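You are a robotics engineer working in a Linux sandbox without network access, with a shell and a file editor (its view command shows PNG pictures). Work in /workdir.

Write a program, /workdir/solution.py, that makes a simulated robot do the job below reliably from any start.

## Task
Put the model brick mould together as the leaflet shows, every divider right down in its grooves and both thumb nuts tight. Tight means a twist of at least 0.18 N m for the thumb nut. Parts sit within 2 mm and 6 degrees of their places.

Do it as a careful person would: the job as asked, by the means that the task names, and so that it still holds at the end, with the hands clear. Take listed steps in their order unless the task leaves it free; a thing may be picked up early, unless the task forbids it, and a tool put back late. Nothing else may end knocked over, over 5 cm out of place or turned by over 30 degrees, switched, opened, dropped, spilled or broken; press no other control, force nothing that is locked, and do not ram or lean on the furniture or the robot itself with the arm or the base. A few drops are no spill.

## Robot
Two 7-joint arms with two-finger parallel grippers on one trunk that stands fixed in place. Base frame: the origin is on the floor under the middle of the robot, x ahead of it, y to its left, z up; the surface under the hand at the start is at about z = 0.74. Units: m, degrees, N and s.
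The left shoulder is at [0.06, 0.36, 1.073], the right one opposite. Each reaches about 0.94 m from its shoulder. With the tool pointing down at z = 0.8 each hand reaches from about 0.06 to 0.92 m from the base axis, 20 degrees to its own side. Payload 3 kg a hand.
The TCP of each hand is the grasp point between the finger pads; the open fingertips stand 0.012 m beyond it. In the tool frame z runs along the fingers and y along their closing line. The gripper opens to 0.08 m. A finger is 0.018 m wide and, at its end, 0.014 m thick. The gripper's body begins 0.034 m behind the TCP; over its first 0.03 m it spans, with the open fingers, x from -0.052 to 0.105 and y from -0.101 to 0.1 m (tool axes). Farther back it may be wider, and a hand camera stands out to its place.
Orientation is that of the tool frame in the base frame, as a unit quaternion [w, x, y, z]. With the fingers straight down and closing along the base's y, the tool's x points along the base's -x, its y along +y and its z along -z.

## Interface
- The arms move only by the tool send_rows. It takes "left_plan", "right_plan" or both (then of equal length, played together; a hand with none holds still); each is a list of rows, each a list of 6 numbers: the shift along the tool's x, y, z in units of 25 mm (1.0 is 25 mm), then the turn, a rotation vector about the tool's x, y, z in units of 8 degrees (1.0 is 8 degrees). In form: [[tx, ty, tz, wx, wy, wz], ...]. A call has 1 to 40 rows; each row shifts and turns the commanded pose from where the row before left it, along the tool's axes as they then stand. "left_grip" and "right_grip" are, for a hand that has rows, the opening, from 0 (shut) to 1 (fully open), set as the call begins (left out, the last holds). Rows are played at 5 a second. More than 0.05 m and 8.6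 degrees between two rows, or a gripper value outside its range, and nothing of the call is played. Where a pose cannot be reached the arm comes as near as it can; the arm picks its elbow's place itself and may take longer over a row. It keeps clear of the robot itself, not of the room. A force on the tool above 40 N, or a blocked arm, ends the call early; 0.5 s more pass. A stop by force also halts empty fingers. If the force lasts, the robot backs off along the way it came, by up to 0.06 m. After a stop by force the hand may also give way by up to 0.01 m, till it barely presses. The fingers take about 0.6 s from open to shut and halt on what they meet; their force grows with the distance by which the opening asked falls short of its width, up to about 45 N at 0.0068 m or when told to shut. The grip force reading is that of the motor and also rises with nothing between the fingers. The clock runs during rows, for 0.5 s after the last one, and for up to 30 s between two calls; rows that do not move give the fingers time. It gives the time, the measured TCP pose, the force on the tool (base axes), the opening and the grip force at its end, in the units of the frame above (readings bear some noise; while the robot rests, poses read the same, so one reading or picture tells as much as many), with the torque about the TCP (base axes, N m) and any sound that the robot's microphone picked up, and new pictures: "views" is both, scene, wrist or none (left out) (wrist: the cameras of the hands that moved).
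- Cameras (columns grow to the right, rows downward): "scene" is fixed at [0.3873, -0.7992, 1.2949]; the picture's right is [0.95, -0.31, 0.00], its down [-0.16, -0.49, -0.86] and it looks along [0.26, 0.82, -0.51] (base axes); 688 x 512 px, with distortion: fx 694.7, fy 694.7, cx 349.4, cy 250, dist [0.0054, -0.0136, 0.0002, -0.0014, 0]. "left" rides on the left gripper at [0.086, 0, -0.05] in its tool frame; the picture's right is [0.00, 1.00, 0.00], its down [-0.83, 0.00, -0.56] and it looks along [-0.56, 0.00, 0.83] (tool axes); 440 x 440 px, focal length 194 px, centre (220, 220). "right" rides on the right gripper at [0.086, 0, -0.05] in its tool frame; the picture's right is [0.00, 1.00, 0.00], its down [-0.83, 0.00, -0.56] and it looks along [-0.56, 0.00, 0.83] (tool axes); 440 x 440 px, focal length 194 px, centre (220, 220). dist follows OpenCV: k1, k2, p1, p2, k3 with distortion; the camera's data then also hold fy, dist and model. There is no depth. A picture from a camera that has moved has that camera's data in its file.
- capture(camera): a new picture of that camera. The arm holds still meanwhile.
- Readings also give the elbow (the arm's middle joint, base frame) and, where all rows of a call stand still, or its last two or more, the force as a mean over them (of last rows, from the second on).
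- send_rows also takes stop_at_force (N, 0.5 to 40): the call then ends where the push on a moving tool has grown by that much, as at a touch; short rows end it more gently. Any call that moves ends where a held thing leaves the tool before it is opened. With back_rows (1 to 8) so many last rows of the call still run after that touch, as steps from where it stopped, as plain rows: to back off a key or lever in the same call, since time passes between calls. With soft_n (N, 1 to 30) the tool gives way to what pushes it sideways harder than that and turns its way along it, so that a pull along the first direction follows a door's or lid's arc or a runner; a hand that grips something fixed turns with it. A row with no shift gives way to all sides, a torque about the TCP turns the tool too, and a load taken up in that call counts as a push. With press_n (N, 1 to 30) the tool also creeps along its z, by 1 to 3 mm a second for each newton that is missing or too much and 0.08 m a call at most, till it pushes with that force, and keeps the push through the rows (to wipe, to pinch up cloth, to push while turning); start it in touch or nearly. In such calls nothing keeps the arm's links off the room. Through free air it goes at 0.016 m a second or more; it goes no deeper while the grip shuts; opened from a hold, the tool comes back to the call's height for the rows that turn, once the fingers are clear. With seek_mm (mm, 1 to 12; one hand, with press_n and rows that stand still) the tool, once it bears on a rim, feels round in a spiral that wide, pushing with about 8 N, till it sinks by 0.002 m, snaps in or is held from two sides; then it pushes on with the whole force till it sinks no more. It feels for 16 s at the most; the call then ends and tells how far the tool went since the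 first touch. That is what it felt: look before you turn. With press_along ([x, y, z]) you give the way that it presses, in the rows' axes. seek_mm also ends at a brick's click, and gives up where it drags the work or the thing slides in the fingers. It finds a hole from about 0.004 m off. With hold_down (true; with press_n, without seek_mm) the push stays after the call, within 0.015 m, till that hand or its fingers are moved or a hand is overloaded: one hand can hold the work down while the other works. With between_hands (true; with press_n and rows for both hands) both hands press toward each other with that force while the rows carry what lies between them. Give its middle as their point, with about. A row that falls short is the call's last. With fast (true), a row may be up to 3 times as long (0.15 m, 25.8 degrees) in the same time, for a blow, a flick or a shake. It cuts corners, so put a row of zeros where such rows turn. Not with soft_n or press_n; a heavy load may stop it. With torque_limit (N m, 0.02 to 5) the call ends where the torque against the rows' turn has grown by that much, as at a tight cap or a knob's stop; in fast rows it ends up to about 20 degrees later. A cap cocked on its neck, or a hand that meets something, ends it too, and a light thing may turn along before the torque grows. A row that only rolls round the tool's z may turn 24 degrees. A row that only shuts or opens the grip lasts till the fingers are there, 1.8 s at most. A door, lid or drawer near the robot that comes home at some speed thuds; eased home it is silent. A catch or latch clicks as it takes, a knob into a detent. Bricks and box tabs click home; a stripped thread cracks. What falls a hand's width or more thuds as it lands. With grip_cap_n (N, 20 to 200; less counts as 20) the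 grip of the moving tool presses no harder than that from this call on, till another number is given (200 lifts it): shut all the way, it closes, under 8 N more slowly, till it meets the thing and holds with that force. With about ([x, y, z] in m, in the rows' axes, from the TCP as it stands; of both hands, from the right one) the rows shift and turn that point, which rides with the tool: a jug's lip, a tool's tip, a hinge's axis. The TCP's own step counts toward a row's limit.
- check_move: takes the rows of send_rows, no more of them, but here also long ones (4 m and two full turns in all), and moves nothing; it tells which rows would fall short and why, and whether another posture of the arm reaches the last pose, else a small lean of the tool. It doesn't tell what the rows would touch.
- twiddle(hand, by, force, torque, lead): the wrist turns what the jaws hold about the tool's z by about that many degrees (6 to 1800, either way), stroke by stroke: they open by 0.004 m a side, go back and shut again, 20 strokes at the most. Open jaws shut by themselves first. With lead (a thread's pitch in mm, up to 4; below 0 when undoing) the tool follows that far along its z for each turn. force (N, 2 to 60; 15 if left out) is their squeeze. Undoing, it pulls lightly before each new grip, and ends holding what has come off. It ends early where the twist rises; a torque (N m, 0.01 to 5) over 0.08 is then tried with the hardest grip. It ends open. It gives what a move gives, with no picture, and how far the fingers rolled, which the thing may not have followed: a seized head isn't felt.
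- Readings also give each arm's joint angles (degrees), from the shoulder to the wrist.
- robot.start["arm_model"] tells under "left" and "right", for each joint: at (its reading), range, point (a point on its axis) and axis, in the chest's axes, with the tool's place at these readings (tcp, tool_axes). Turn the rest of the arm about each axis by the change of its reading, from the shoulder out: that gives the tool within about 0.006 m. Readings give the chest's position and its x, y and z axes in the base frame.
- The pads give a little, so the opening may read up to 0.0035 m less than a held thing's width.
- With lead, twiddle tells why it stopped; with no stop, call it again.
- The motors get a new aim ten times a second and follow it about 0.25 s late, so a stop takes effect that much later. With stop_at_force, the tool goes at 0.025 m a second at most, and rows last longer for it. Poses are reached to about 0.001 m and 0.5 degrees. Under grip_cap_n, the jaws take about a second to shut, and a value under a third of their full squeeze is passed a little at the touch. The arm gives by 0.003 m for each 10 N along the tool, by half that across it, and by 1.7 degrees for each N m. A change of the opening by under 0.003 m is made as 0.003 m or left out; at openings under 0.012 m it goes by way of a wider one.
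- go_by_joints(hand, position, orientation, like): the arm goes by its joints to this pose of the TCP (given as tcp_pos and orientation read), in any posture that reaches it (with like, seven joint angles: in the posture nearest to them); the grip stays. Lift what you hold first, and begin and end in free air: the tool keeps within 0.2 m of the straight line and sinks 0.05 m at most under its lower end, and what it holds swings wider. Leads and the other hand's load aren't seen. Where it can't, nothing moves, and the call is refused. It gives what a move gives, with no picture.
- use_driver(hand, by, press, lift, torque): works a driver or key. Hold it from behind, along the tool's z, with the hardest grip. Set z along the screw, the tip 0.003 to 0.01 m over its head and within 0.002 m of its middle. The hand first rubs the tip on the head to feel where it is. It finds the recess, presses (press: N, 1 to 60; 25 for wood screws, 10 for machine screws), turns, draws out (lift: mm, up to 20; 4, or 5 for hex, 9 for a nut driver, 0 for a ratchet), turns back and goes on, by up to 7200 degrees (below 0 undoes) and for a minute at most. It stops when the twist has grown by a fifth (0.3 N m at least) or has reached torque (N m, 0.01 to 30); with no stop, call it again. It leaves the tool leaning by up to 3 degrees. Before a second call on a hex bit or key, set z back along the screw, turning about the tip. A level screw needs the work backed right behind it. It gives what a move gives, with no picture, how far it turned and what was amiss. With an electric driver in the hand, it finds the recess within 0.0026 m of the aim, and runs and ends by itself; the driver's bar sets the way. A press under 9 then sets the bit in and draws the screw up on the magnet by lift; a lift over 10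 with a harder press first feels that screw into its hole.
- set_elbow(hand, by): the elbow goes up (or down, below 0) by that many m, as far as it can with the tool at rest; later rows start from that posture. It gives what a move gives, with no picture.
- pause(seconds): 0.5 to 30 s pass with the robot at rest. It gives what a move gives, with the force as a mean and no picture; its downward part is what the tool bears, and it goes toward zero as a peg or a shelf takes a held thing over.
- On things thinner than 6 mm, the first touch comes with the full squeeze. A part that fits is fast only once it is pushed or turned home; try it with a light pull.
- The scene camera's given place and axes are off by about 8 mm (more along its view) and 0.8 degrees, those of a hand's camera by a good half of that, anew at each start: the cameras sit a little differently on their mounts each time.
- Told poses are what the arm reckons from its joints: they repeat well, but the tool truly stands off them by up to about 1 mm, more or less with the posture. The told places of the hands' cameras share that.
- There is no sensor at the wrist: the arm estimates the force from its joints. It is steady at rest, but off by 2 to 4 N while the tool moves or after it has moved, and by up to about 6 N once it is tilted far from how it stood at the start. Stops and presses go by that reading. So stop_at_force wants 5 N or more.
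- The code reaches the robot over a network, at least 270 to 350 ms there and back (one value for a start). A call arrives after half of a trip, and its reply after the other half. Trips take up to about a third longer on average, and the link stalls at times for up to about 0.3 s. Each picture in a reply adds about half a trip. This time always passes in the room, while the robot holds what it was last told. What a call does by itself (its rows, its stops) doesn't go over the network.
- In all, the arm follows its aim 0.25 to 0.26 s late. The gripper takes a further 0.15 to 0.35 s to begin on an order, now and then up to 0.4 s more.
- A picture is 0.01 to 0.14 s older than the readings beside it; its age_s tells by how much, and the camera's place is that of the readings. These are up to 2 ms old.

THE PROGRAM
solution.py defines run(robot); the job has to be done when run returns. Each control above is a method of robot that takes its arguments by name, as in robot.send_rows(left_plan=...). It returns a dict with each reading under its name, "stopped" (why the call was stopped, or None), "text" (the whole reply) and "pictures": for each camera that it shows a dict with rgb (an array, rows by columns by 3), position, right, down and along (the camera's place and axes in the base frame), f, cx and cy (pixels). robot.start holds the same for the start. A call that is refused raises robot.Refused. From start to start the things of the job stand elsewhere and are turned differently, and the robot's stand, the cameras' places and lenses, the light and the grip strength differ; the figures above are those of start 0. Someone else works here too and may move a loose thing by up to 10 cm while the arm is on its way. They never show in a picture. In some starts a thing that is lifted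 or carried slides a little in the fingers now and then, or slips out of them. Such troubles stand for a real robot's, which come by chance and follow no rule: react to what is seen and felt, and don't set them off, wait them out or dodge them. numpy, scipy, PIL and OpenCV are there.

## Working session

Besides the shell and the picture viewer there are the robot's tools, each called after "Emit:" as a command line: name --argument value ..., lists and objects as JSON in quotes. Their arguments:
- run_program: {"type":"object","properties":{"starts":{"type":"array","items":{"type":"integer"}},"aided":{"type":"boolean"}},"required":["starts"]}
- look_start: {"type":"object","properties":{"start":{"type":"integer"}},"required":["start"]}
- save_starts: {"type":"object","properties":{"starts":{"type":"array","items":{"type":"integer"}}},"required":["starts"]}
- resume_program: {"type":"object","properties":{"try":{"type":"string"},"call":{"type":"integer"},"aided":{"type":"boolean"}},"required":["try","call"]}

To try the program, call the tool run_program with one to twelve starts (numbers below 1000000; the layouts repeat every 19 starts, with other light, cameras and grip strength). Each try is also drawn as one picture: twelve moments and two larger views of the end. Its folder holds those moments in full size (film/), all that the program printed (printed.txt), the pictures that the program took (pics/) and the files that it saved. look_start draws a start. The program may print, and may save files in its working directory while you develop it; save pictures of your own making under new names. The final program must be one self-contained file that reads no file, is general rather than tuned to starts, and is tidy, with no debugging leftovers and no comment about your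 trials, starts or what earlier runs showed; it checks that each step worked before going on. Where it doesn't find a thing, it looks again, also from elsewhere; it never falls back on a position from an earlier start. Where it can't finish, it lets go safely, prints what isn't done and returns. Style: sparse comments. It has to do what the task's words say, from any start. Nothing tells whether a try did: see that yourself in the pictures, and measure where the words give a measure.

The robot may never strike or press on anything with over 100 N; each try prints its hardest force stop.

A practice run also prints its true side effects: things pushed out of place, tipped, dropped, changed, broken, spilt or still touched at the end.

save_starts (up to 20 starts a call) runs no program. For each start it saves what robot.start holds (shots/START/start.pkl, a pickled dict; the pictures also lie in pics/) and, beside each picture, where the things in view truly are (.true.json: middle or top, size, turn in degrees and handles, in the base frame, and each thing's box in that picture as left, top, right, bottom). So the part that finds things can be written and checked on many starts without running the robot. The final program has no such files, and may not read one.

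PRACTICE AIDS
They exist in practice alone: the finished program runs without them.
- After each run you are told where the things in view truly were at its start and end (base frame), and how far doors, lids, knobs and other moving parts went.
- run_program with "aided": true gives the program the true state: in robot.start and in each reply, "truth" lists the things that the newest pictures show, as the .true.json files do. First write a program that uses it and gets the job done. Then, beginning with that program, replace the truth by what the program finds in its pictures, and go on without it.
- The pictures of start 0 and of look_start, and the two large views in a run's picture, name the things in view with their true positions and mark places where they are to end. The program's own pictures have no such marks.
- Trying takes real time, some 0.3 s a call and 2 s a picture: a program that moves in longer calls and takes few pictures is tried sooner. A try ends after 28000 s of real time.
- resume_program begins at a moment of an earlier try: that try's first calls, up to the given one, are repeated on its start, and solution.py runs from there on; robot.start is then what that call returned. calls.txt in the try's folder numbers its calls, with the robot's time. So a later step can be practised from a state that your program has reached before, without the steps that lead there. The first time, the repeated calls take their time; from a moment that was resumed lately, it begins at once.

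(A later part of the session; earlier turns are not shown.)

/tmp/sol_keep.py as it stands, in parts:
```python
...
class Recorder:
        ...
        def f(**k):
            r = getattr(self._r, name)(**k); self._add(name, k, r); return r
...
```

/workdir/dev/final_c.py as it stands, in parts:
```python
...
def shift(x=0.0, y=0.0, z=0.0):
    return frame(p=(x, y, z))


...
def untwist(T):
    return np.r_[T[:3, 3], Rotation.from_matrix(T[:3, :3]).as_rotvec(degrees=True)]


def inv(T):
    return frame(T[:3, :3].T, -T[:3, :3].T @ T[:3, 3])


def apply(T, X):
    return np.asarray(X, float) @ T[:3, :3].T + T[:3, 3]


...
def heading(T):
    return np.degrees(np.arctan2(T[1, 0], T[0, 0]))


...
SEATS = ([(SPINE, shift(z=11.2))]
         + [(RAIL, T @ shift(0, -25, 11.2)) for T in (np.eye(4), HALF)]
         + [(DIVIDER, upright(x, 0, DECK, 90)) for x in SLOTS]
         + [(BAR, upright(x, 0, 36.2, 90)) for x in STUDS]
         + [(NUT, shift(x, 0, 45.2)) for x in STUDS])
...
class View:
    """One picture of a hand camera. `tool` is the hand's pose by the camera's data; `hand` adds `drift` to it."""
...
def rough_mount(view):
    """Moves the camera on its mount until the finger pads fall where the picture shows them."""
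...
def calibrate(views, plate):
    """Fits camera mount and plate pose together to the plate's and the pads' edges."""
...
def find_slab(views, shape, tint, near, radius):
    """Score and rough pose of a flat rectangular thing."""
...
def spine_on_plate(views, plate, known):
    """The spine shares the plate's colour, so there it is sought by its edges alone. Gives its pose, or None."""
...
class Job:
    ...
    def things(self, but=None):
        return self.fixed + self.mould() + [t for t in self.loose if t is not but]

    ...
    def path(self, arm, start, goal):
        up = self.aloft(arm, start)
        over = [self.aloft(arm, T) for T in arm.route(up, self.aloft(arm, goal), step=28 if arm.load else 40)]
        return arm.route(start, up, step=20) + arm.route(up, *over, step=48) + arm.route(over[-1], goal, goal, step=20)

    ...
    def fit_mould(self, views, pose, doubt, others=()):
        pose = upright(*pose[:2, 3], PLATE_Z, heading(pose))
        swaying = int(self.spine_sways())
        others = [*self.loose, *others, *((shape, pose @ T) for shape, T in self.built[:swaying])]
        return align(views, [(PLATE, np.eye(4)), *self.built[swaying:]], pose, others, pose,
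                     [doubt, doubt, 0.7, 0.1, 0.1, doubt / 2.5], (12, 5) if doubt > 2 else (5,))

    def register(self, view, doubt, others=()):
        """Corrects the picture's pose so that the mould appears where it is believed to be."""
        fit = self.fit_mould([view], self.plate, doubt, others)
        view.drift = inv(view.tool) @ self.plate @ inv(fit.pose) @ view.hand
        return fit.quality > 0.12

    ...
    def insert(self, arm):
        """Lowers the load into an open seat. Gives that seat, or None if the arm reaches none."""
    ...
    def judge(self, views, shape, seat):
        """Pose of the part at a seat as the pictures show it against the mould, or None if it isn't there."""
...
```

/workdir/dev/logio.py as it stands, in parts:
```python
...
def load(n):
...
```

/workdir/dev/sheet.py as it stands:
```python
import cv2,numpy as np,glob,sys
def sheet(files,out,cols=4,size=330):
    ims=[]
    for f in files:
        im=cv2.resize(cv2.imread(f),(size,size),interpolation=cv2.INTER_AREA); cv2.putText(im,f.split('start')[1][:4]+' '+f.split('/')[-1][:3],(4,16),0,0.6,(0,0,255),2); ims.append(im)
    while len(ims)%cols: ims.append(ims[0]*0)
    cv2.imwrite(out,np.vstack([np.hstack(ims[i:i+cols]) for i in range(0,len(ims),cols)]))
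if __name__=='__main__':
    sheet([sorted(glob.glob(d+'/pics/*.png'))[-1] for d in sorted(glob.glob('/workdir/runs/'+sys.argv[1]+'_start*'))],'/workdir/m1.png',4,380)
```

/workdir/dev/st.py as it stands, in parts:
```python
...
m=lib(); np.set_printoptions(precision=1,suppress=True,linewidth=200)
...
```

Emit:
run_program --starts '[1020,1021,1022,1023,1024,1025,1026,1027,1028,1029]'

```text
start 1020: the program ran to its end; ended at 4868 s after 1370 calls; force stops 0; side effects: none; picture: runs/036_start1020/film.png
truly, at the start (base frame, m): mould plate middle [0.726, 0.126, 0.768], turned -93.0 degrees; slotted spine middle [0.837, 0.394, 0.764], turned -97.0 degrees; mould divider middle [0.64, 0.478, 0.769], turned -97.0 degrees; mould divider middle [0.626, 0.359, 0.769], turned -97.0 degrees; mould divider middle [0.705, 0.47, 0.769], turned -97.0 degrees; mould divider middle [0.691, 0.351, 0.769], turned -97.0 degrees; mould divider middle [0.762, 0.403, 0.769], turned -97.0 degrees; side rail middle [0.8, -0.18, 0.762], turned -88.0 degrees; clamp bar middle [0.682, -0.094, 0.752], turned -88.0 degrees; side rail middle [0.865, -0.178, 0.762], turned -88.0 degrees; clamp bar middle [0.684, -0.154, 0.752], turned -88.0 degrees; thumb nut middle [0.651, -0.22, 0.761], turned -88.0 degrees; thumb nut middle [0.713, -0.268, 0.761], turned -88.0 degrees; clamp parts board middle [0.76, -0.181, 0.744], turned -88.0 degrees; divider parts board middle [0.743, 0.405, 0.75], turned -97.0 degrees
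truly, at the end (base frame, m): mould plate middle [0.726, 0.126, 0.768], turned -93.0 degrees; slotted spine middle [0.726, 0.125, 0.767], turned -94.0 degrees; mould divider middle [0.64, 0.478, 0.769], turned -97.0 degrees; mould divider middle [0.626, 0.359, 0.769], turned -97.0 degrees; mould divider middle [0.705, 0.47, 0.769], turned -97.0 degrees; mould divider middle [0.691, 0.351, 0.769], turned -97.0 degrees; mould divider middle [0.762, 0.403, 0.769], turned -97.0 degrees; side rail middle [0.8, -0.18, 0.762], turned -88.0 degrees; clamp bar middle [0.682, -0.094, 0.752], turned -88.0 degrees; side rail middle [0.865, -0.178, 0.762], turned -88.0 degrees; clamp bar middle [0.684, -0.154, 0.752], turned -88.0 degrees; thumb nut middle [0.651, -0.22, 0.761], turned -88.0 degrees; thumb nut middle [0.713, -0.268, 0.761], turned -88.0 degrees; divider parts board middle [0.743, 0.405, 0.75], turned -97.0 degrees; clamp parts board middle [0.76, -0.181, 0.744], turned -88.0 degrees
the spine is not in its seat
a spine is not to be found
a spine is not to be found
a spine is not to be found
a spine is not to be found
a spine is not to be found
a spine is not to be found
a spine is not to be found
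a spine is not to be found
a spine is not to be found
a spine is not to be found
a spine is not to be found
a spine is not to be found
a spine is not to be found
a spine is not to be found
a spine is not to be found
a spine is not to be found
a spine is not to be found
a spine is not to be found
a spine is not to be found
a spine is not to be found
a spine is not to be found
a spine is not to be found
a spine is not to be found
Giving up: the spine could not be fitted
Not done: spine, rail, rail, divider, divider, divider, divider, divider, bar, bar, nut, nut

start 1021: the program ran to its end; ended at 1232 s after 397 calls; force stops 0; side effects: none; picture: runs/036_start1021/film.png
truly, at the start (base frame, m): mould plate middle [0.656, 0.068, 0.768], turned -113.0 degrees; slotted spine middle [0.786, 0.356, 0.764], turned -93.0 degrees; mould divider middle [0.585, 0.428, 0.769], turned -93.0 degrees; mould divider middle [0.578, 0.308, 0.769], turned -93.0 degrees; mould divider middle [0.65, 0.424, 0.769], turned -93.0 degrees; mould divider middle [0.643, 0.304, 0.769], turned -93.0 degrees; mould divider middle [0.712, 0.36, 0.769], turned -93.0 degrees; side rail middle [0.75, -0.22, 0.762], turned -90.0 degrees; clamp bar middle [0.635, -0.13, 0.752], turned -90.0 degrees; side rail middle [0.815, -0.22, 0.762], turned -90.0 degrees; clamp bar middle [0.635, -0.19, 0.752], turned -90.0 degrees; thumb nut middle [0.6, -0.255, 0.761], turned -90.0 degrees; thumb nut middle [0.66, -0.305, 0.761], turned -90.0 degrees; divider parts board middle [0.692, 0.361, 0.75], turned -93.0 degrees; clamp parts board middle [0.71, -0.22, 0.744], turned -90.0 degrees
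truly, at the end (base frame, m): mould plate middle [0.654, 0.068, 0.768], turned -113.0 degrees; mould divider middle [0.684, 0.138, 0.777], turned 157.0 degrees; mould divider middle [0.639, 0.034, 0.777], turned 156.0 degrees; mould divider middle [0.669, 0.103, 0.777], turned 156.0 degrees; mould divider middle [0.624, -0.001, 0.777], turned 156.0 degrees; mould divider middle [0.654, 0.068, 0.777], turned 156.0 degrees; side rail middle [0.631, 0.078, 0.767], turned -113.0 degrees; clamp bar middle [0.616, -0.021, 0.782], turned -113.0 degrees; side rail middle [0.677, 0.058, 0.767], turned 67.0 degrees; clamp bar middle [0.693, 0.157, 0.782], turned -114.0 degrees; thumb nut middle [0.616, -0.021, 0.8], turned -112.0 degrees; thumb nut middle [0.693, 0.157, 0.8], turned -76.0 degrees; divider parts board middle [0.692, 0.361, 0.75], turned -93.0 degrees; clamp parts board middle [0.71, -0.22, 0.744], turned -90.0 degrees
The mould is together and both nuts are tight.

start 1022: the program ran to its end; ended at 1204 s after 375 calls; force stops 0; side effects: none; picture: runs/036_start1022/film.png
truly, at the start (base frame, m): mould plate middle [0.663, 0.055, 0.768], turned -78.0 degrees; slotted spine middle [0.81, 0.363, 0.764], turned -91.0 degrees; mould divider middle [0.606, 0.427, 0.769], turned -91.0 degrees; mould divider middle [0.604, 0.307, 0.769], turned -91.0 degrees; mould divider middle [0.671, 0.426, 0.769], turned -91.0 degrees; mould divider middle [0.669, 0.306, 0.769], turned -91.0 degrees; mould divider middle [0.735, 0.365, 0.769], turned -91.0 degrees; side rail middle [0.752, -0.223, 0.762], turned -91.0 degrees; clamp bar middle [0.639, -0.131, 0.752], turned -91.0 degrees; side rail middle [0.817, -0.225, 0.762], turned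 -91.0 degrees; clamp bar middle [0.638, -0.191, 0.752], turned -91.0 degrees; thumb nut middle [0.601, -0.255, 0.761], turned -91.0 degrees; thumb nut middle [0.66, -0.306, 0.761], turned -91.0 degrees; divider parts board middle [0.715, 0.365, 0.75], turned -91.0 degrees; clamp parts board middle [0.712, -0.222, 0.744], turned -91.0 degrees
truly, at the end (base frame, m): mould plate middle [0.663, 0.054, 0.768], turned -78.0 degrees; slotted spine middle [0.663, 0.054, 0.767], turned -78.0 degrees; mould divider middle [0.647, 0.128, 0.777], turned -168.0 degrees; mould divider middle [0.671, 0.017, 0.777], turned -168.0 degrees; mould divider middle [0.655, 0.091, 0.777], turned -168.0 degrees; mould divider middle [0.679, -0.02, 0.777], turned -168.0 degrees; mould divider middle [0.663, 0.054, 0.777], turned -168.0 degrees; side rail middle [0.638, 0.049, 0.767], turned -78.0 degrees; clamp bar middle [0.643, 0.149, 0.782], turned -78.0 degrees; side rail middle [0.687, 0.059, 0.767], turned 102.0 degrees; clamp bar middle [0.683, -0.041, 0.782], turned -78.0 degrees; thumb nut middle [0.683, -0.041, 0.8], turned -98.0 degrees; thumb nut middle [0.643, 0.149, 0.8], turned -102.0 degrees; divider parts board middle [0.715, 0.365, 0.75], turned -91.0 degrees; clamp parts board middle [0.712, -0.222, 0.744], turned -91.0 degrees
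the bar has been moved
The mould is together and both nuts are tight.

start 1023: the program ran to its end; ended at 1251 s after 397 calls; force stops 1, the hardest at 40 N; side effects: none; picture: runs/036_start1023/film.png
truly, at the start (base frame, m): mould plate middle [0.674, 0.108, 0.768], turned -75.0 degrees; slotted spine middle [0.802, 0.395, 0.764], turned -95.0 degrees; mould divider middle [0.603, 0.473, 0.769], turned -95.0 degrees; mould divider middle [0.592, 0.354, 0.769], turned -95.0 degrees; mould divider middle [0.668, 0.467, 0.769], turned -95.0 degrees; mould divider middle [0.657, 0.348, 0.769], turned -95.0 degrees; mould divider middle [0.727, 0.402, 0.769], turned -95.0 degrees; side rail middle [0.75, -0.17, 0.762], turned -90.0 degrees; clamp bar middle [0.635, -0.08, 0.752], turned -90.0 degrees; side rail middle [0.815, -0.17, 0.762], turned -90.0 degrees; clamp bar middle [0.635, -0.14, 0.752], turned -90.0 degrees; thumb nut middle [0.6, -0.205, 0.761], turned -90.0 degrees; thumb nut middle [0.66, -0.255, 0.761], turned -90.0 degrees; clamp parts board middle [0.71, -0.17, 0.744], turned -90.0 degrees; divider parts board middle [0.707, 0.403, 0.75], turned -95.0 degrees
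truly, at the end (base frame, m): mould plate middle [0.673, 0.108, 0.768], turned -75.0 degrees; slotted spine middle [0.673, 0.108, 0.767], turned -75.0 degrees; mould divider middle [0.653, 0.181, 0.777], turned -165.0 degrees; mould divider middle [0.683, 0.071, 0.777], turned -165.0 degrees; mould divider middle [0.662, 0.144, 0.777], turned -165.0 degrees; mould divider middle [0.693, 0.035, 0.777], turned -165.0 degrees; mould divider middle [0.673, 0.108, 0.777], turned -165.0 degrees; side rail middle [0.648, 0.101, 0.767], turned -75.0 degrees; clamp bar middle [0.698, 0.015, 0.782], turned -75.0 degrees; side rail middle [0.697, 0.114, 0.767], turned 105.0 degrees; clamp bar middle [0.647, 0.202, 0.782], turned -75.0 degrees; thumb nut middle [0.698, 0.014, 0.8], turned -124.0 degrees; thumb nut middle [0.647, 0.202, 0.8], turned -26.0 degrees; divider parts board middle [0.707, 0.403, 0.75], turned -95.0 degrees; clamp parts board middle [0.71, -0.17, 0.744], turned -90.0 degrees
The mould is together and both nuts are tight.

start 1024: the program ran to its end; ended at 1368 s after 440 calls; force stops 0; side effects: none; picture: runs/036_start1024/film.png
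truly, at the start (base frame, m): mould plate middle [0.691, -0.029, 0.768], turned -122.0 degrees; slotted spine middle [0.793, 0.253, 0.764], turned -87.0 degrees; mould divider middle [0.586, 0.304, 0.769], turned -87.0 degrees; mould divider middle [0.591, 0.184, 0.769], turned -87.0 degrees; mould divider middle [0.651, 0.307, 0.769], turned -87.0 degrees; mould divider middle [0.656, 0.187, 0.769], turned -87.0 degrees; mould divider middle [0.718, 0.25, 0.769], turned -87.0 degrees; side rail middle [0.755, -0.32, 0.762], turned -89.0 degrees; clamp bar middle [0.639, -0.231, 0.752], turned -89.0 degrees; side rail middle [0.82, -0.319, 0.762], turned -89.0 degrees; clamp bar middle [0.64, -0.291, 0.752], turned -89.0 degrees; thumb nut middle [0.606, -0.357, 0.761], turned -89.0 degrees; thumb nut middle [0.667, -0.406, 0.761], turned -89.0 degrees; clamp parts board middle [0.715, -0.32, 0.744], turned -89.0 degrees; divider parts board middle [0.698, 0.249, 0.75], turned -87.0 degrees
truly, at the end (base frame, m): mould plate middle [0.69, -0.029, 0.768], turned -122.0 degrees; slotted spine middle [0.691, -0.029, 0.767], turned -122.0 degrees; mould divider middle [0.731, 0.035, 0.777], turned 147.0 degrees; mould divider middle [0.671, -0.061, 0.777], turned 147.0 degrees; mould divider middle [0.711, 0.003, 0.777], turned 148.0 degrees; mould divider middle [0.65, -0.093, 0.777], turned 148.0 degrees; mould divider middle [0.691, -0.029, 0.777], turned 147.0 degrees; side rail middle [0.669, -0.016, 0.767], turned -122.0 degrees; clamp bar middle [0.639, -0.111, 0.782], turned -123.0 degrees; side rail middle [0.712, -0.043, 0.767], turned 58.0 degrees; clamp bar middle [0.742, 0.053, 0.782], turned -123.0 degrees; thumb nut middle [0.639, -0.112, 0.8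], turned -122.0 degrees; thumb nut middle [0.742, 0.053, 0.8], turned -50.0 degrees; clamp parts board middle [0.715, -0.32, 0.744], turned -89.0 degrees; divider parts board middle [0.698, 0.249, 0.75], turned -87.0 degrees; sealed plaster tub middle [0.985, 0.565, 0.803], turned -75.0 degrees
the rail is not right down
the nut has been moved
the nut slipped out of the fingers
the nut slipped out of the fingers
The mould is together and both nuts are tight.

start 1025: the program ran to its end; ended at 1469 s after 482 calls; force stops 0; side effects: none; picture: runs/036_start1025/film.png
truly, at the start (base frame, m): mould plate middle [0.672, 0.149, 0.768], turned -93.0 degrees; slotted spine middle [0.775, 0.443, 0.764], turned -90.0 degrees; mould divider middle [0.57, 0.505, 0.769], turned -90.0 degrees; mould divider middle [0.569, 0.385, 0.769], turned -90.0 degrees; mould divider middle [0.635, 0.504, 0.769], turned -90.0 degrees; mould divider middle [0.634, 0.384, 0.769], turned -90.0 degrees; mould divider middle [0.7, 0.444, 0.769], turned -90.0 degrees; side rail middle [0.75, -0.12, 0.762], turned -90.0 degrees; clamp bar middle [0.635, -0.03, 0.752], turned -90.0 degrees; side rail middle [0.815, -0.12, 0.762], turned -90.0 degrees; clamp bar middle [0.635, -0.09, 0.752], turned -90.0 degrees; thumb nut middle [0.6, -0.155, 0.761], turned -90.0 degrees; thumb nut middle [0.66, -0.205, 0.761], turned -90.0 degrees; clamp parts board middle [0.71, -0.12, 0.744], turned -90.0 degrees; divider parts board middle [0.68, 0.444, 0.75], turned -90.0 degrees; grey trial tile middle [1.01, -0.215, 0.744], turned -99.0 degrees
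truly, at the end (base frame, m): mould plate middle [0.671, 0.148, 0.768], turned -92.0 degrees; slotted spine middle [0.671, 0.148, 0.767], turned -92.0 degrees; mould divider middle [0.674, 0.224, 0.777], turned 178.0 degrees; mould divider middle [0.669, 0.111, 0.777], turned 177.0 degrees; mould divider middle [0.672, 0.186, 0.777], turned 178.0 degrees; mould divider middle [0.667, 0.073, 0.777], turned 178.0 degrees; mould divider middle [0.671, 0.148, 0.777], turned 178.0 degrees; side rail middle [0.645, 0.149, 0.767], turned -92.0 degrees; clamp bar middle [0.667, 0.052, 0.782], turned -93.0 degrees; side rail middle [0.696, 0.148, 0.767], turned 88.0 degrees; clamp bar middle [0.675, 0.246, 0.782], turned -92.0 degrees; thumb nut middle [0.667, 0.051, 0.8], turned -117.0 degrees; thumb nut middle [0.674, 0.245, 0.8], turned -35.0 degrees; divider parts board middle [0.68, 0.444, 0.75], turned -90.0 degrees; clamp parts board middle [0.71, -0.12, 0.744], turned -90.0 degrees
the nut does not go in
The mould is together and both nuts are tight.

start 1026: the program ran to its end; ended at 1239 s after 398 calls; force stops 0; side effects: none; picture: runs/036_start1026/film.png
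truly, at the start (base frame, m): mould plate middle [0.695, 0.023, 0.768], turned -115.0 degrees; slotted spine middle [0.775, 0.305, 0.764], turned -98.0 degrees; mould divider middle [0.579, 0.391, 0.769], turned -98.0 degrees; mould divider middle [0.564, 0.272, 0.769], turned -98.0 degrees; mould divider middle [0.644, 0.383, 0.769], turned -98.0 degrees; mould divider middle [0.628, 0.264, 0.769], turned -98.0 degrees; mould divider middle [0.701, 0.315, 0.769], turned -98.0 degrees; side rail middle [0.749, -0.264, 0.762], turned -92.0 degrees; clamp bar middle [0.636, -0.171, 0.752], turned -92.0 degrees; side rail middle [0.814, -0.266, 0.762], turned -92.0 degrees; clamp bar middle [0.635, -0.231, 0.752], turned -92.0 degrees; thumb nut middle [0.598, -0.295, 0.761], turned -92.0 degrees; thumb nut middle [0.656, -0.346, 0.761], turned -92.0 degrees; clamp parts board middle [0.709, -0.263, 0.744], turned -92.0 degrees; divider parts board middle [0.681, 0.318, 0.75], turned -98.0 degrees
truly, at the end (base frame, m): mould plate middle [0.694, 0.023, 0.768], turned -115.0 degrees; slotted spine middle [0.693, 0.023, 0.767], turned -115.0 degrees; mould divider middle [0.726, 0.092, 0.777], turned 154.0 degrees; mould divider middle [0.678, -0.011, 0.777], turned 154.0 degrees; mould divider middle [0.71, 0.058, 0.777], turned 154.0 degrees; mould divider middle [0.661, -0.045, 0.777], turned 155.0 degrees; mould divider middle [0.694, 0.023, 0.777], turned 154.0 degrees; side rail middle [0.672, 0.034, 0.767], turned -115.0 degrees; clamp bar middle [0.653, -0.064, 0.782], turned -116.0 degrees; side rail middle [0.717, 0.013, 0.767], turned 65.0 degrees; clamp bar middle [0.736, 0.111, 0.782], turned -116.0 degrees; thumb nut middle [0.652, -0.064, 0.8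], turned -100.0 degrees; thumb nut middle [0.735, 0.111, 0.8], turned 22.0 degrees; divider parts board middle [0.681, 0.318, 0.75], turned -97.0 degrees; clamp parts board middle [0.709, -0.263, 0.744], turned -92.0 degrees; sealed plaster tub middle [0.985, 0.615, 0.803], turned -75.0 degrees
The mould is together and both nuts are tight.

start 1027: the program ran to its end; ended at 1375 s after 408 calls; force stops 0; side effects: none; picture: runs/036_start1027/film.png
truly, at the start (base frame, m): mould plate middle [0.722, -0.024, 0.768], turned -97.0 degrees; slotted spine middle [0.83, 0.259, 0.764], turned -94.0 degrees; mould divider middle [0.63, 0.332, 0.769], turned -94.0 degrees; mould divider middle [0.622, 0.212, 0.769], turned -94.0 degrees; mould divider middle [0.695, 0.328, 0.769], turned -94.0 degrees; mould divider middle [0.687, 0.208, 0.769], turned -94.0 degrees; mould divider middle [0.756, 0.264, 0.769], turned -94.0 degrees; side rail middle [0.803, -0.318, 0.762], turned -91.0 degrees; clamp bar middle [0.69, -0.226, 0.752], turned -91.0 degrees; side rail middle [0.868, -0.319, 0.762], turned -91.0 degrees; clamp bar middle [0.689, -0.286, 0.752], turned -91.0 degrees; thumb nut middle [0.653, -0.35, 0.761], turned -91.0 degrees; thumb nut middle [0.712, -0.401, 0.761], turned -91.0 degrees; clamp parts board middle [0.763, -0.317, 0.744], turned -91.0 degrees; divider parts board middle [0.736, 0.265, 0.75], turned -94.0 degrees
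truly, at the end (base frame, m): mould plate middle [0.721, -0.02, 0.768], turned -98.0 degrees; slotted spine middle [0.721, -0.02, 0.767], turned -98.0 degrees; mould divider middle [0.71, -0.095, 0.777], turned 171.0 degrees; mould divider middle [0.721, -0.02, 0.777], turned 171.0 degrees; mould divider middle [0.731, 0.055, 0.777], turned 171.0 degrees; mould divider middle [0.715, -0.058, 0.777], turned 171.0 degrees; mould divider middle [0.726, 0.017, 0.777], turned 171.0 degrees; side rail middle [0.696, -0.016, 0.767], turned -98.0 degrees; clamp bar middle [0.707, -0.116, 0.782], turned -99.0 degrees; side rail middle [0.745, -0.024, 0.767], turned 82.0 degrees; clamp bar middle [0.734, 0.076, 0.782], turned 81.0 degrees; thumb nut middle [0.707, -0.116, 0.8], turned -111.0 degrees; thumb nut middle [0.734, 0.076, 0.8], turned -74.0 degrees; clamp parts board middle [0.763, -0.317, 0.744], turned -91.0 degrees; divider parts board middle [0.736, 0.265, 0.75], turned -94.0 degrees
the divider slipped out of the fingers
The mould is together and both nuts are tight.

start 1028: the program ran to its end; ended at 1356 s after 412 calls; force stops 0; side effects: none; picture: runs/036_start1028/film.png
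truly, at the start (base frame, m): mould plate middle [0.661, 0.005, 0.768], turned -78.0 degrees; slotted spine middle [0.775, 0.294, 0.764], turned -89.0 degrees; mould divider middle [0.569, 0.35, 0.769], turned -89.0 degrees; mould divider middle [0.571, 0.23, 0.769], turned -89.0 degrees; mould divider middle [0.634, 0.352, 0.769], turned -89.0 degrees; mould divider middle [0.636, 0.232, 0.769], turned -89.0 degrees; mould divider middle [0.7, 0.293, 0.769], turned -89.0 degrees; side rail middle [0.748, -0.277, 0.762], turned -89.0 degrees; clamp bar middle [0.632, -0.19, 0.752], turned -89.0 degrees; side rail middle [0.818, -0.119, 0.761], turned -93.0 degrees; clamp bar middle [0.633, -0.25, 0.752], turned -89.0 degrees; thumb nut middle [0.599, -0.315, 0.761], turned -89.0 degrees; thumb nut middle [0.66, -0.364, 0.761], turned -89.0 degrees; clamp parts board middle [0.708, -0.278, 0.744], turned -89.0 degrees; divider parts board middle [0.68, 0.292, 0.75], turned -89.0 degrees
truly, at the end (base frame, m): mould plate middle [0.66, 0.004, 0.768], turned -79.0 degrees; slotted spine middle [0.66, 0.004, 0.767], turned -79.0 degrees; mould divider middle [0.646, 0.079, 0.777], turned -169.0 degrees; mould divider middle [0.675, -0.07, 0.777], turned -169.0 degrees; mould divider middle [0.653, 0.042, 0.777], turned -169.0 degrees; mould divider middle [0.668, -0.033, 0.777], turned -169.0 degrees; mould divider middle [0.66, 0.004, 0.777], turned -169.0 degrees; side rail middle [0.685, 0.009, 0.767], turned 101.0 degrees; clamp bar middle [0.642, 0.1, 0.782], turned -79.0 degrees; side rail middle [0.636, -0.001, 0.767], turned -79.0 degrees; clamp bar middle [0.679, -0.091, 0.782], turned -79.0 degrees; thumb nut middle [0.679, -0.091, 0.8], turned -86.0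 degrees; thumb nut middle [0.642, 0.099, 0.8], turned -105.0 degrees; divider parts board middle [0.68, 0.292, 0.75], turned -89.0 degrees; clamp parts board middle [0.708, -0.278, 0.744], turned -89.0 degrees
the nut has been moved
The mould is together and both nuts are tight.

start 1029: the program ran to its end; ended at 1227 s after 384 calls; force stops 1, the hardest at 40 N; side effects: none; picture: runs/036_start1029/film.png
truly, at the start (base frame, m): mould plate middle [0.66, 0.075, 0.768], turned -110.0 degrees; slotted spine middle [0.79, 0.36, 0.764], turned -89.0 degrees; mould divider middle [0.584, 0.416, 0.769], turned -89.0 degrees; mould divider middle [0.586, 0.296, 0.769], turned -89.0 degrees; mould divider middle [0.649, 0.417, 0.769], turned -89.0 degrees; mould divider middle [0.651, 0.297, 0.769], turned -89.0 degrees; mould divider middle [0.715, 0.358, 0.769], turned -89.0 degrees; side rail middle [0.755, -0.237, 0.762], turned -91.0 degrees; clamp bar middle [0.642, -0.145, 0.752], turned -91.0 degrees; side rail middle [0.82, -0.238, 0.762], turned -91.0 degrees; clamp bar middle [0.641, -0.205, 0.752], turned -91.0 degrees; thumb nut middle [0.605, -0.269, 0.761], turned -91.0 degrees; thumb nut middle [0.664, -0.32, 0.761], turned -91.0 degrees; clamp parts board middle [0.715, -0.236, 0.744], turned -91.0 degrees; divider parts board middle [0.695, 0.358, 0.75], turned -89.0 degrees
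truly, at the end (base frame, m): mould plate middle [0.659, 0.073, 0.768], turned -110.0 degrees; slotted spine middle [0.659, 0.073, 0.767], turned -110.0 degrees; mould divider middle [0.684, 0.144, 0.777], turned 160.0 degrees; mould divider middle [0.646, 0.038, 0.777], turned 160.0 degrees; mould divider middle [0.671, 0.109, 0.777], turned 160.0 degrees; mould divider middle [0.633, 0.002, 0.777], turned 160.0 degrees; mould divider middle [0.659, 0.073, 0.777], turned 160.0 degrees; side rail middle [0.635, 0.082, 0.767], turned -110.0 degrees; clamp bar middle [0.626, -0.018, 0.782], turned -110.0 degrees; side rail middle [0.682, 0.065, 0.767], turned 70.0 degrees; clamp bar middle [0.692, 0.164, 0.782], turned -110.0 degrees; thumb nut middle [0.625, -0.018, 0.8], turned -125.0 degrees; thumb nut middle [0.692, 0.164, 0.8], turned -61.0 degrees; divider parts board middle [0.695, 0.358, 0.75], turned -89.0 degrees; clamp parts board middle [0.715, -0.236, 0.744], turned -91.0 degrees
The mould is together and both nuts are tight.
```

```bash
cd /workdir; python3 - <<'E'
import sys,glob; sys.path.insert(0,'dev')
from sheet import sheet
F=sorted(glob.glob('/workdir/runs/036_start1020/pics/*.png'),key=lambda f:int(f.split('/')[-1].split('_')[0])); print([f.split('/')[-1][:-4] for f in F[16:45]]); sheet(F[21:33],'m1.png',4,380)
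E
cat runs/036_start1020/pics/$(ls runs/036_start1020/pics | grep json | sed -n 8p); sed -n 34,80p runs/036_start1020/calls.txt | awk '{printf "%s:%s ",$1,substr($4,1,4)}'; sed -n 1,40p dev/st.py | cut -c1-200
```

```text
['039_left', '042_left', '044_left', '047_left', '049_left', '057_left', '060_left', '064_left', '067_left', '070_left', '073_left', '076_left', '078_left', '081_left', '082_left', '084_left', '087_left', '089_left', '091_left', '094_left', '096_left', '099_left', '101_left', '103_left', '107_right', '109_right', '111_right', '115_left', '117_left']
{"position": [0.7256, -0.0606, 0.8453], "right": [-1.0, -0.004, 0.0044], "down": [0.0016, 0.5136, 0.858], "along": [-0.0057, 0.858, -0.5136], "f": 193.5, "cx": 220.0, "cy": 220.0, "age_s": 0.13}34:send 35:capt 36:send 37:capt 38:send 39:capt 40:send 41:send 42:send 43:send 44:send 45:capt 46:send 47:send 48:capt 49:send 50:send 51:capt 52:send 53:capt 54:send 55:capt 56:send 57:send 58:capt 59:send 60:capt 61:send 62:capt 63:send 64:capt 65:capt 66:send 67:capt 68:send 69:capt 70:send 71:capt 72:send 73:capt 74:send 75:capt 76:send 77:capt 78:send 79:capt 80:send import sys; sys.path.insert(0,'/workdir/dev')
from viz import *
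m=lib(); np.set_printoptions(precision=1,suppress=True,linewidth=200)
SH={s.name:s for s in m.PARTS}
def rawlog(d):
    out=[]
    with open(d+'/log.pkl','rb') as f:
        while True:
            try: out.append(pickle.load(f))
            except EOFError: return out
def view_at(L,tag,arm,gap=None):
    r=L[tag][2]; (h,p),=r['pictures'].items()
    if gap is None: gap=next(L[i][2][h+'_finger_gap'] for i in range(tag,-1,-1) if h+'_finger_gap' in L[i][2])*1000
    q=next(L[i][2] for i in range(tag,-1,-1) if h+'_tcp_pos' in L[i][2]); w,*xyz=q[h+'_orientation']
    arm.pose=m.frame(m.Rotation.from_quat([*xyz,w]).as_matrix(),np.array(q[h+'_tcp_pos'])*1000-[0,0,arm.bias]); arm.gap=gap
    if not hasattr(arm,'skew'): arm.skew=np.zeros(6)
    v=m.View(arm,{**p,'rgb':cv2.imdecode(p['rgb'],1)}); v.tag=tag; v.truth=r.get('truth'); return v
def states(d,L=None):
    L=L or rawlog(d); out=[]
    with open(d+'/state.pkl','rb') as f:
        while True:
            try: s=types.SimpleNamespace(**pickle.load(f))
            except EOFError: return out
            s.L=L; s.dir=d; s.start=int(d.split('start')[1]); out.append(s)
def revive(s):
    arm=types.SimpleNamespace(name=s.arm,mount=s.mount,bias=s.bias,skew=getattr(s,'skew',np.zeros(6)),table_colour=s.colour,grasp=m.Grasp(*s.grasp) if s.grasp else None,load=m.Thing(SH[s.shape],s.load
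    V=[]
    for tag,gap,ld in s.views:
        V.append(view_at(s.L,tag,arm,gap)); V[-1].load=[(SH[n],T) for n,T in ld]
    job=m.Job.__new__(m.Job); job.plate=s.plate; job.built=[(SH[n],T) for n,T in s.built]; job.loose=[m.Thing(SH[n],T) for n,T in s.loose]; job.fixed=[]
    return job,arm,V
m.dump=lambda *a,**k:None
RUNS=sorted(d for d in glob.glob('/workdir/runs/%s_start*'%__import__('os').environ.get('R','012')) if glob.glob(d+'/state.pkl'))
```

View /workdir/m1.png

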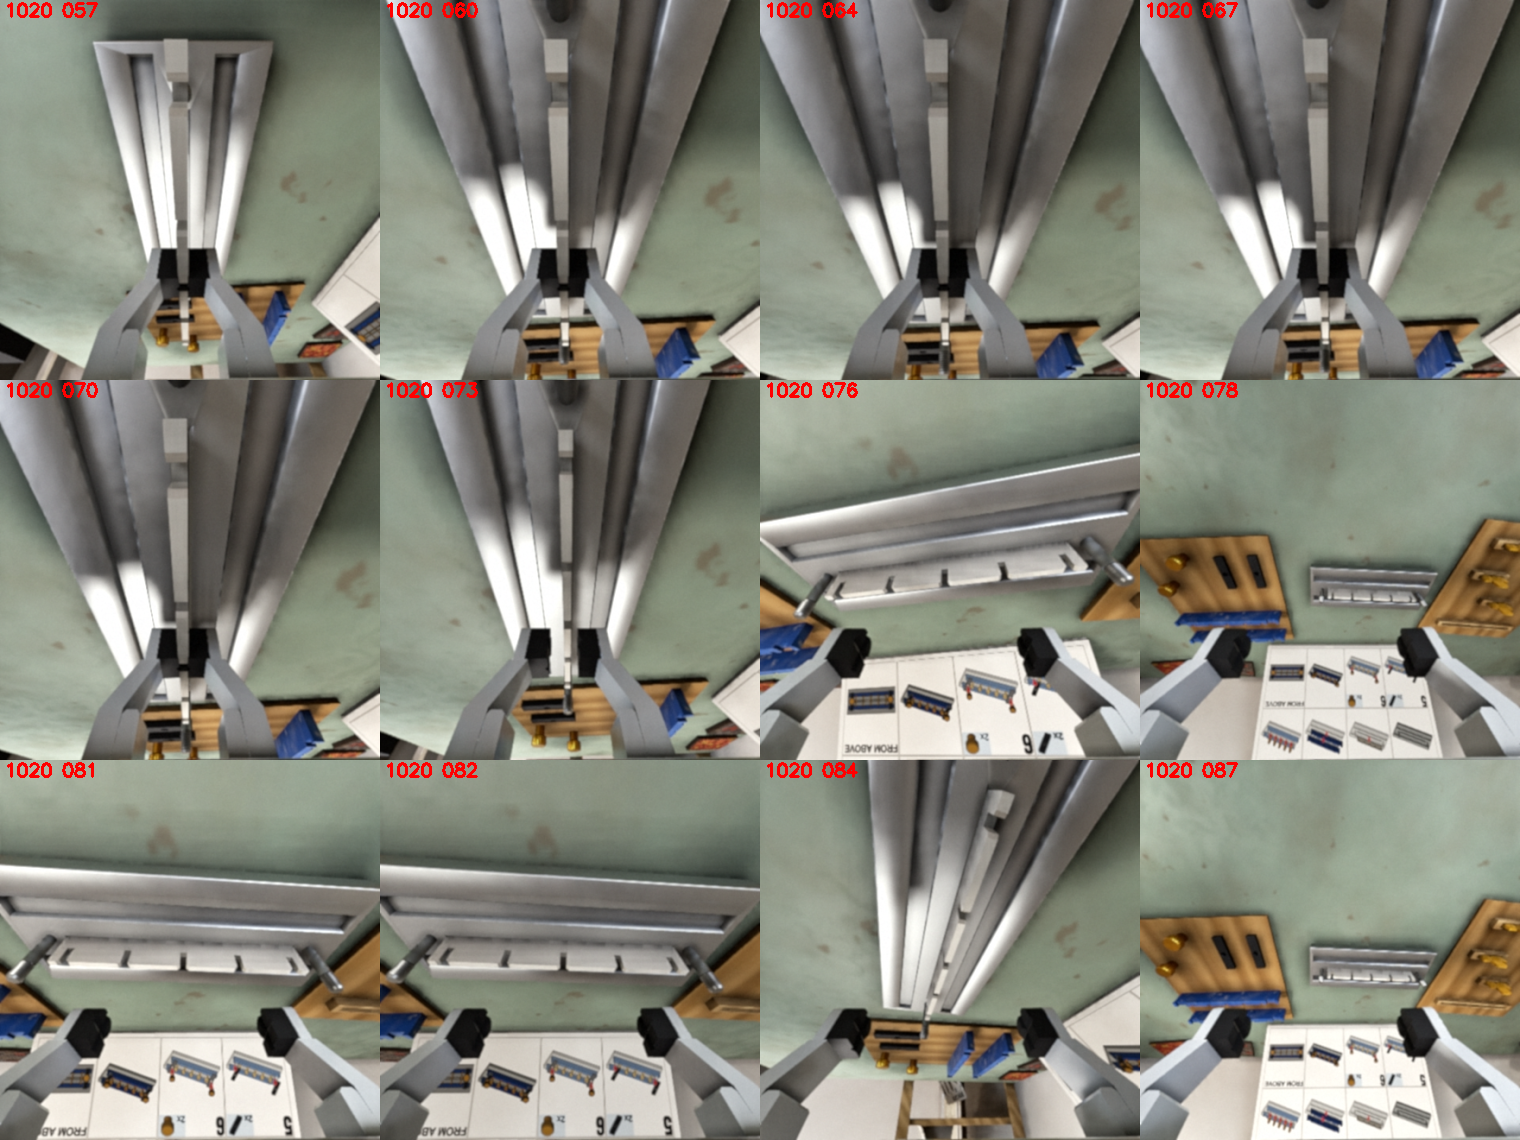

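```bash
cd /workdir; export OMP_NUM_THREADS=1 OPENBLAS_NUM_THREADS=1; cat > dev/off.py <<'E'
import sys,json,glob,types; sys.path.insert(0,'/workdir/dev')
from st import *
def files(d,h): return sorted(glob.glob(f'/workdir/runs/{d}/pics/*_{h}.png'),key=lambda f:int(f.split('/')[-1].split('_')[0]))
def tag(f): return int(f.split('/')[-1].split('_')[0])
def view(arm,f,gap):
    p=json.load(open(f[:-3]+'json')); p['rgb']=cv2.imread(f)[...,::-1].copy(); arm.gap=gap; arm.pose=np.eye(4); v=m.View(arm,p); v.tag=tag(f); v.truth=None; return v
def setup(d,h):
    F=[f for f in files(d,h) if tag(f)>0]; arm=types.SimpleNamespace(name=h,mount=m.MOUNT,skew=np.zeros(6),bias=0.0)
    job=m.Job.__new__(m.Job); job.built=[]; job.loose=[]; job.fixed=[(m.DESK,m.shift(z=740))]
    wide=view(arm,F[0],80); arm.table_colour=np.log(np.median(wide.smooth[:120],(0,1))+4); m.rough_mount(wide)
    job.plate=job.fit_mould([wide],m.find_slab([wide],m.PLATE,'grey',m.CENTRE,300)[1],4).pose
    V=[view(arm,f,g) for f,g in zip(F[1:5],(80,40,80,80))]
    for v in V: job.register(v,5)
    plate=m.calibrate(V,job.plate); arm.bias+=plate[2,3]-m.PLATE_Z; job.plate=job.fit_mould(V[:1],plate,0.5).pose
    return job,arm,{tag(f):f for f in F}
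if __name__=='__main__':
    m.note=lambda *a:print(*a); m.offset=lambda shape,A,B: np.r_[m.apply(m.inv(A)@B,shape.middle)-shape.middle,m.untwist(m.inv(A)@B)[3:]]; m.versus=lambda *a:[]
    job,arm,F=setup('036_start1020','left'); print(job.plate[:3,3],m.heading(job.plate))
    seat=m.SEATS[0][1]
    for tg in (((73,14),(76,80)),((82,80),(84,80)),((73,14),),((76,80),),((82,80),),((84,80),)):
        V=[view(arm,F[t],g) for t,g in tg]; fit=job.fit_mould(V,job.plate,4,[(m.SPINE,job.plate@seat)]); print(tg,'plate q %.2f'%fit.quality, 'reg',[round(job.fit_mould([v],fit.pose,2.5).quality,2) for v in V]); job.plate=fit.pose
        print(' ->',job.judge(V,m.SPINE,seat) is not None)
    for tg in ((89,91,94),):
        V=[view(arm,F[t],80) for t in tg]; job.plate=job.fit_mould(V,job.plate,4).pose; m.spine_on_plate(V,job.plate,job.things())
E
time python3 dev/off.py 2>&1 | cut -c1-170; grep -h "^judge spine" runs/02[5-9]*/dbg.txt runs/03[15]*/dbg.txt | sed -E 's/.* q \[([^]]*)\].*/\1/' | awk -F, '{m=$1; if($2>m)m=$2; if($3>m)m=$3; print m+0}' | sort -n | awk '{a[NR]=$1} END {print NR, a[1],a[2],a[3],a[4],a[5],a[6],a[int(NR/10)],a[int(NR/2)]}'
```

```text
[726.9 126.9 742.2] -93.41623371722167
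((73, 14), (76, 80)) plate q 0.21 reg [np.float64(0.32), np.float64(0.09)]
 -> False
((82, 80), (84, 80)) plate q 0.25 reg [np.float64(0.08), np.float64(0.34)]
 -> False
((73, 14),) plate q 0.33 reg [np.float64(0.32)]
judge spine 73 [ 0.3 -0.   1.7  1.   0.6  0.1] apart 2.6 q [0.38, 0.03, -0.08]
 -> True
((76, 80),) plate q 0.17 reg [np.float64(0.09)]
 -> False
((82, 80),) plate q 0.18 reg [np.float64(0.08)]
 -> False
((84, 80),) plate q 0.40 reg [np.float64(0.34)]
judge spine 84 [-0.  -0.3  0.3  0.1 -0.1 -0.1] apart 0.6 q [0.27, -0.05, 0.17]
 -> True
on plate 41.33814739101762 [726.6 126.3 767.9] 1.4592713807942845
180 0.16 0.17 0.19 0.19 0.19 0.21 0.29 0.42
real	0m47.443s
user	0m47.064s
sys	0m0.234s
```

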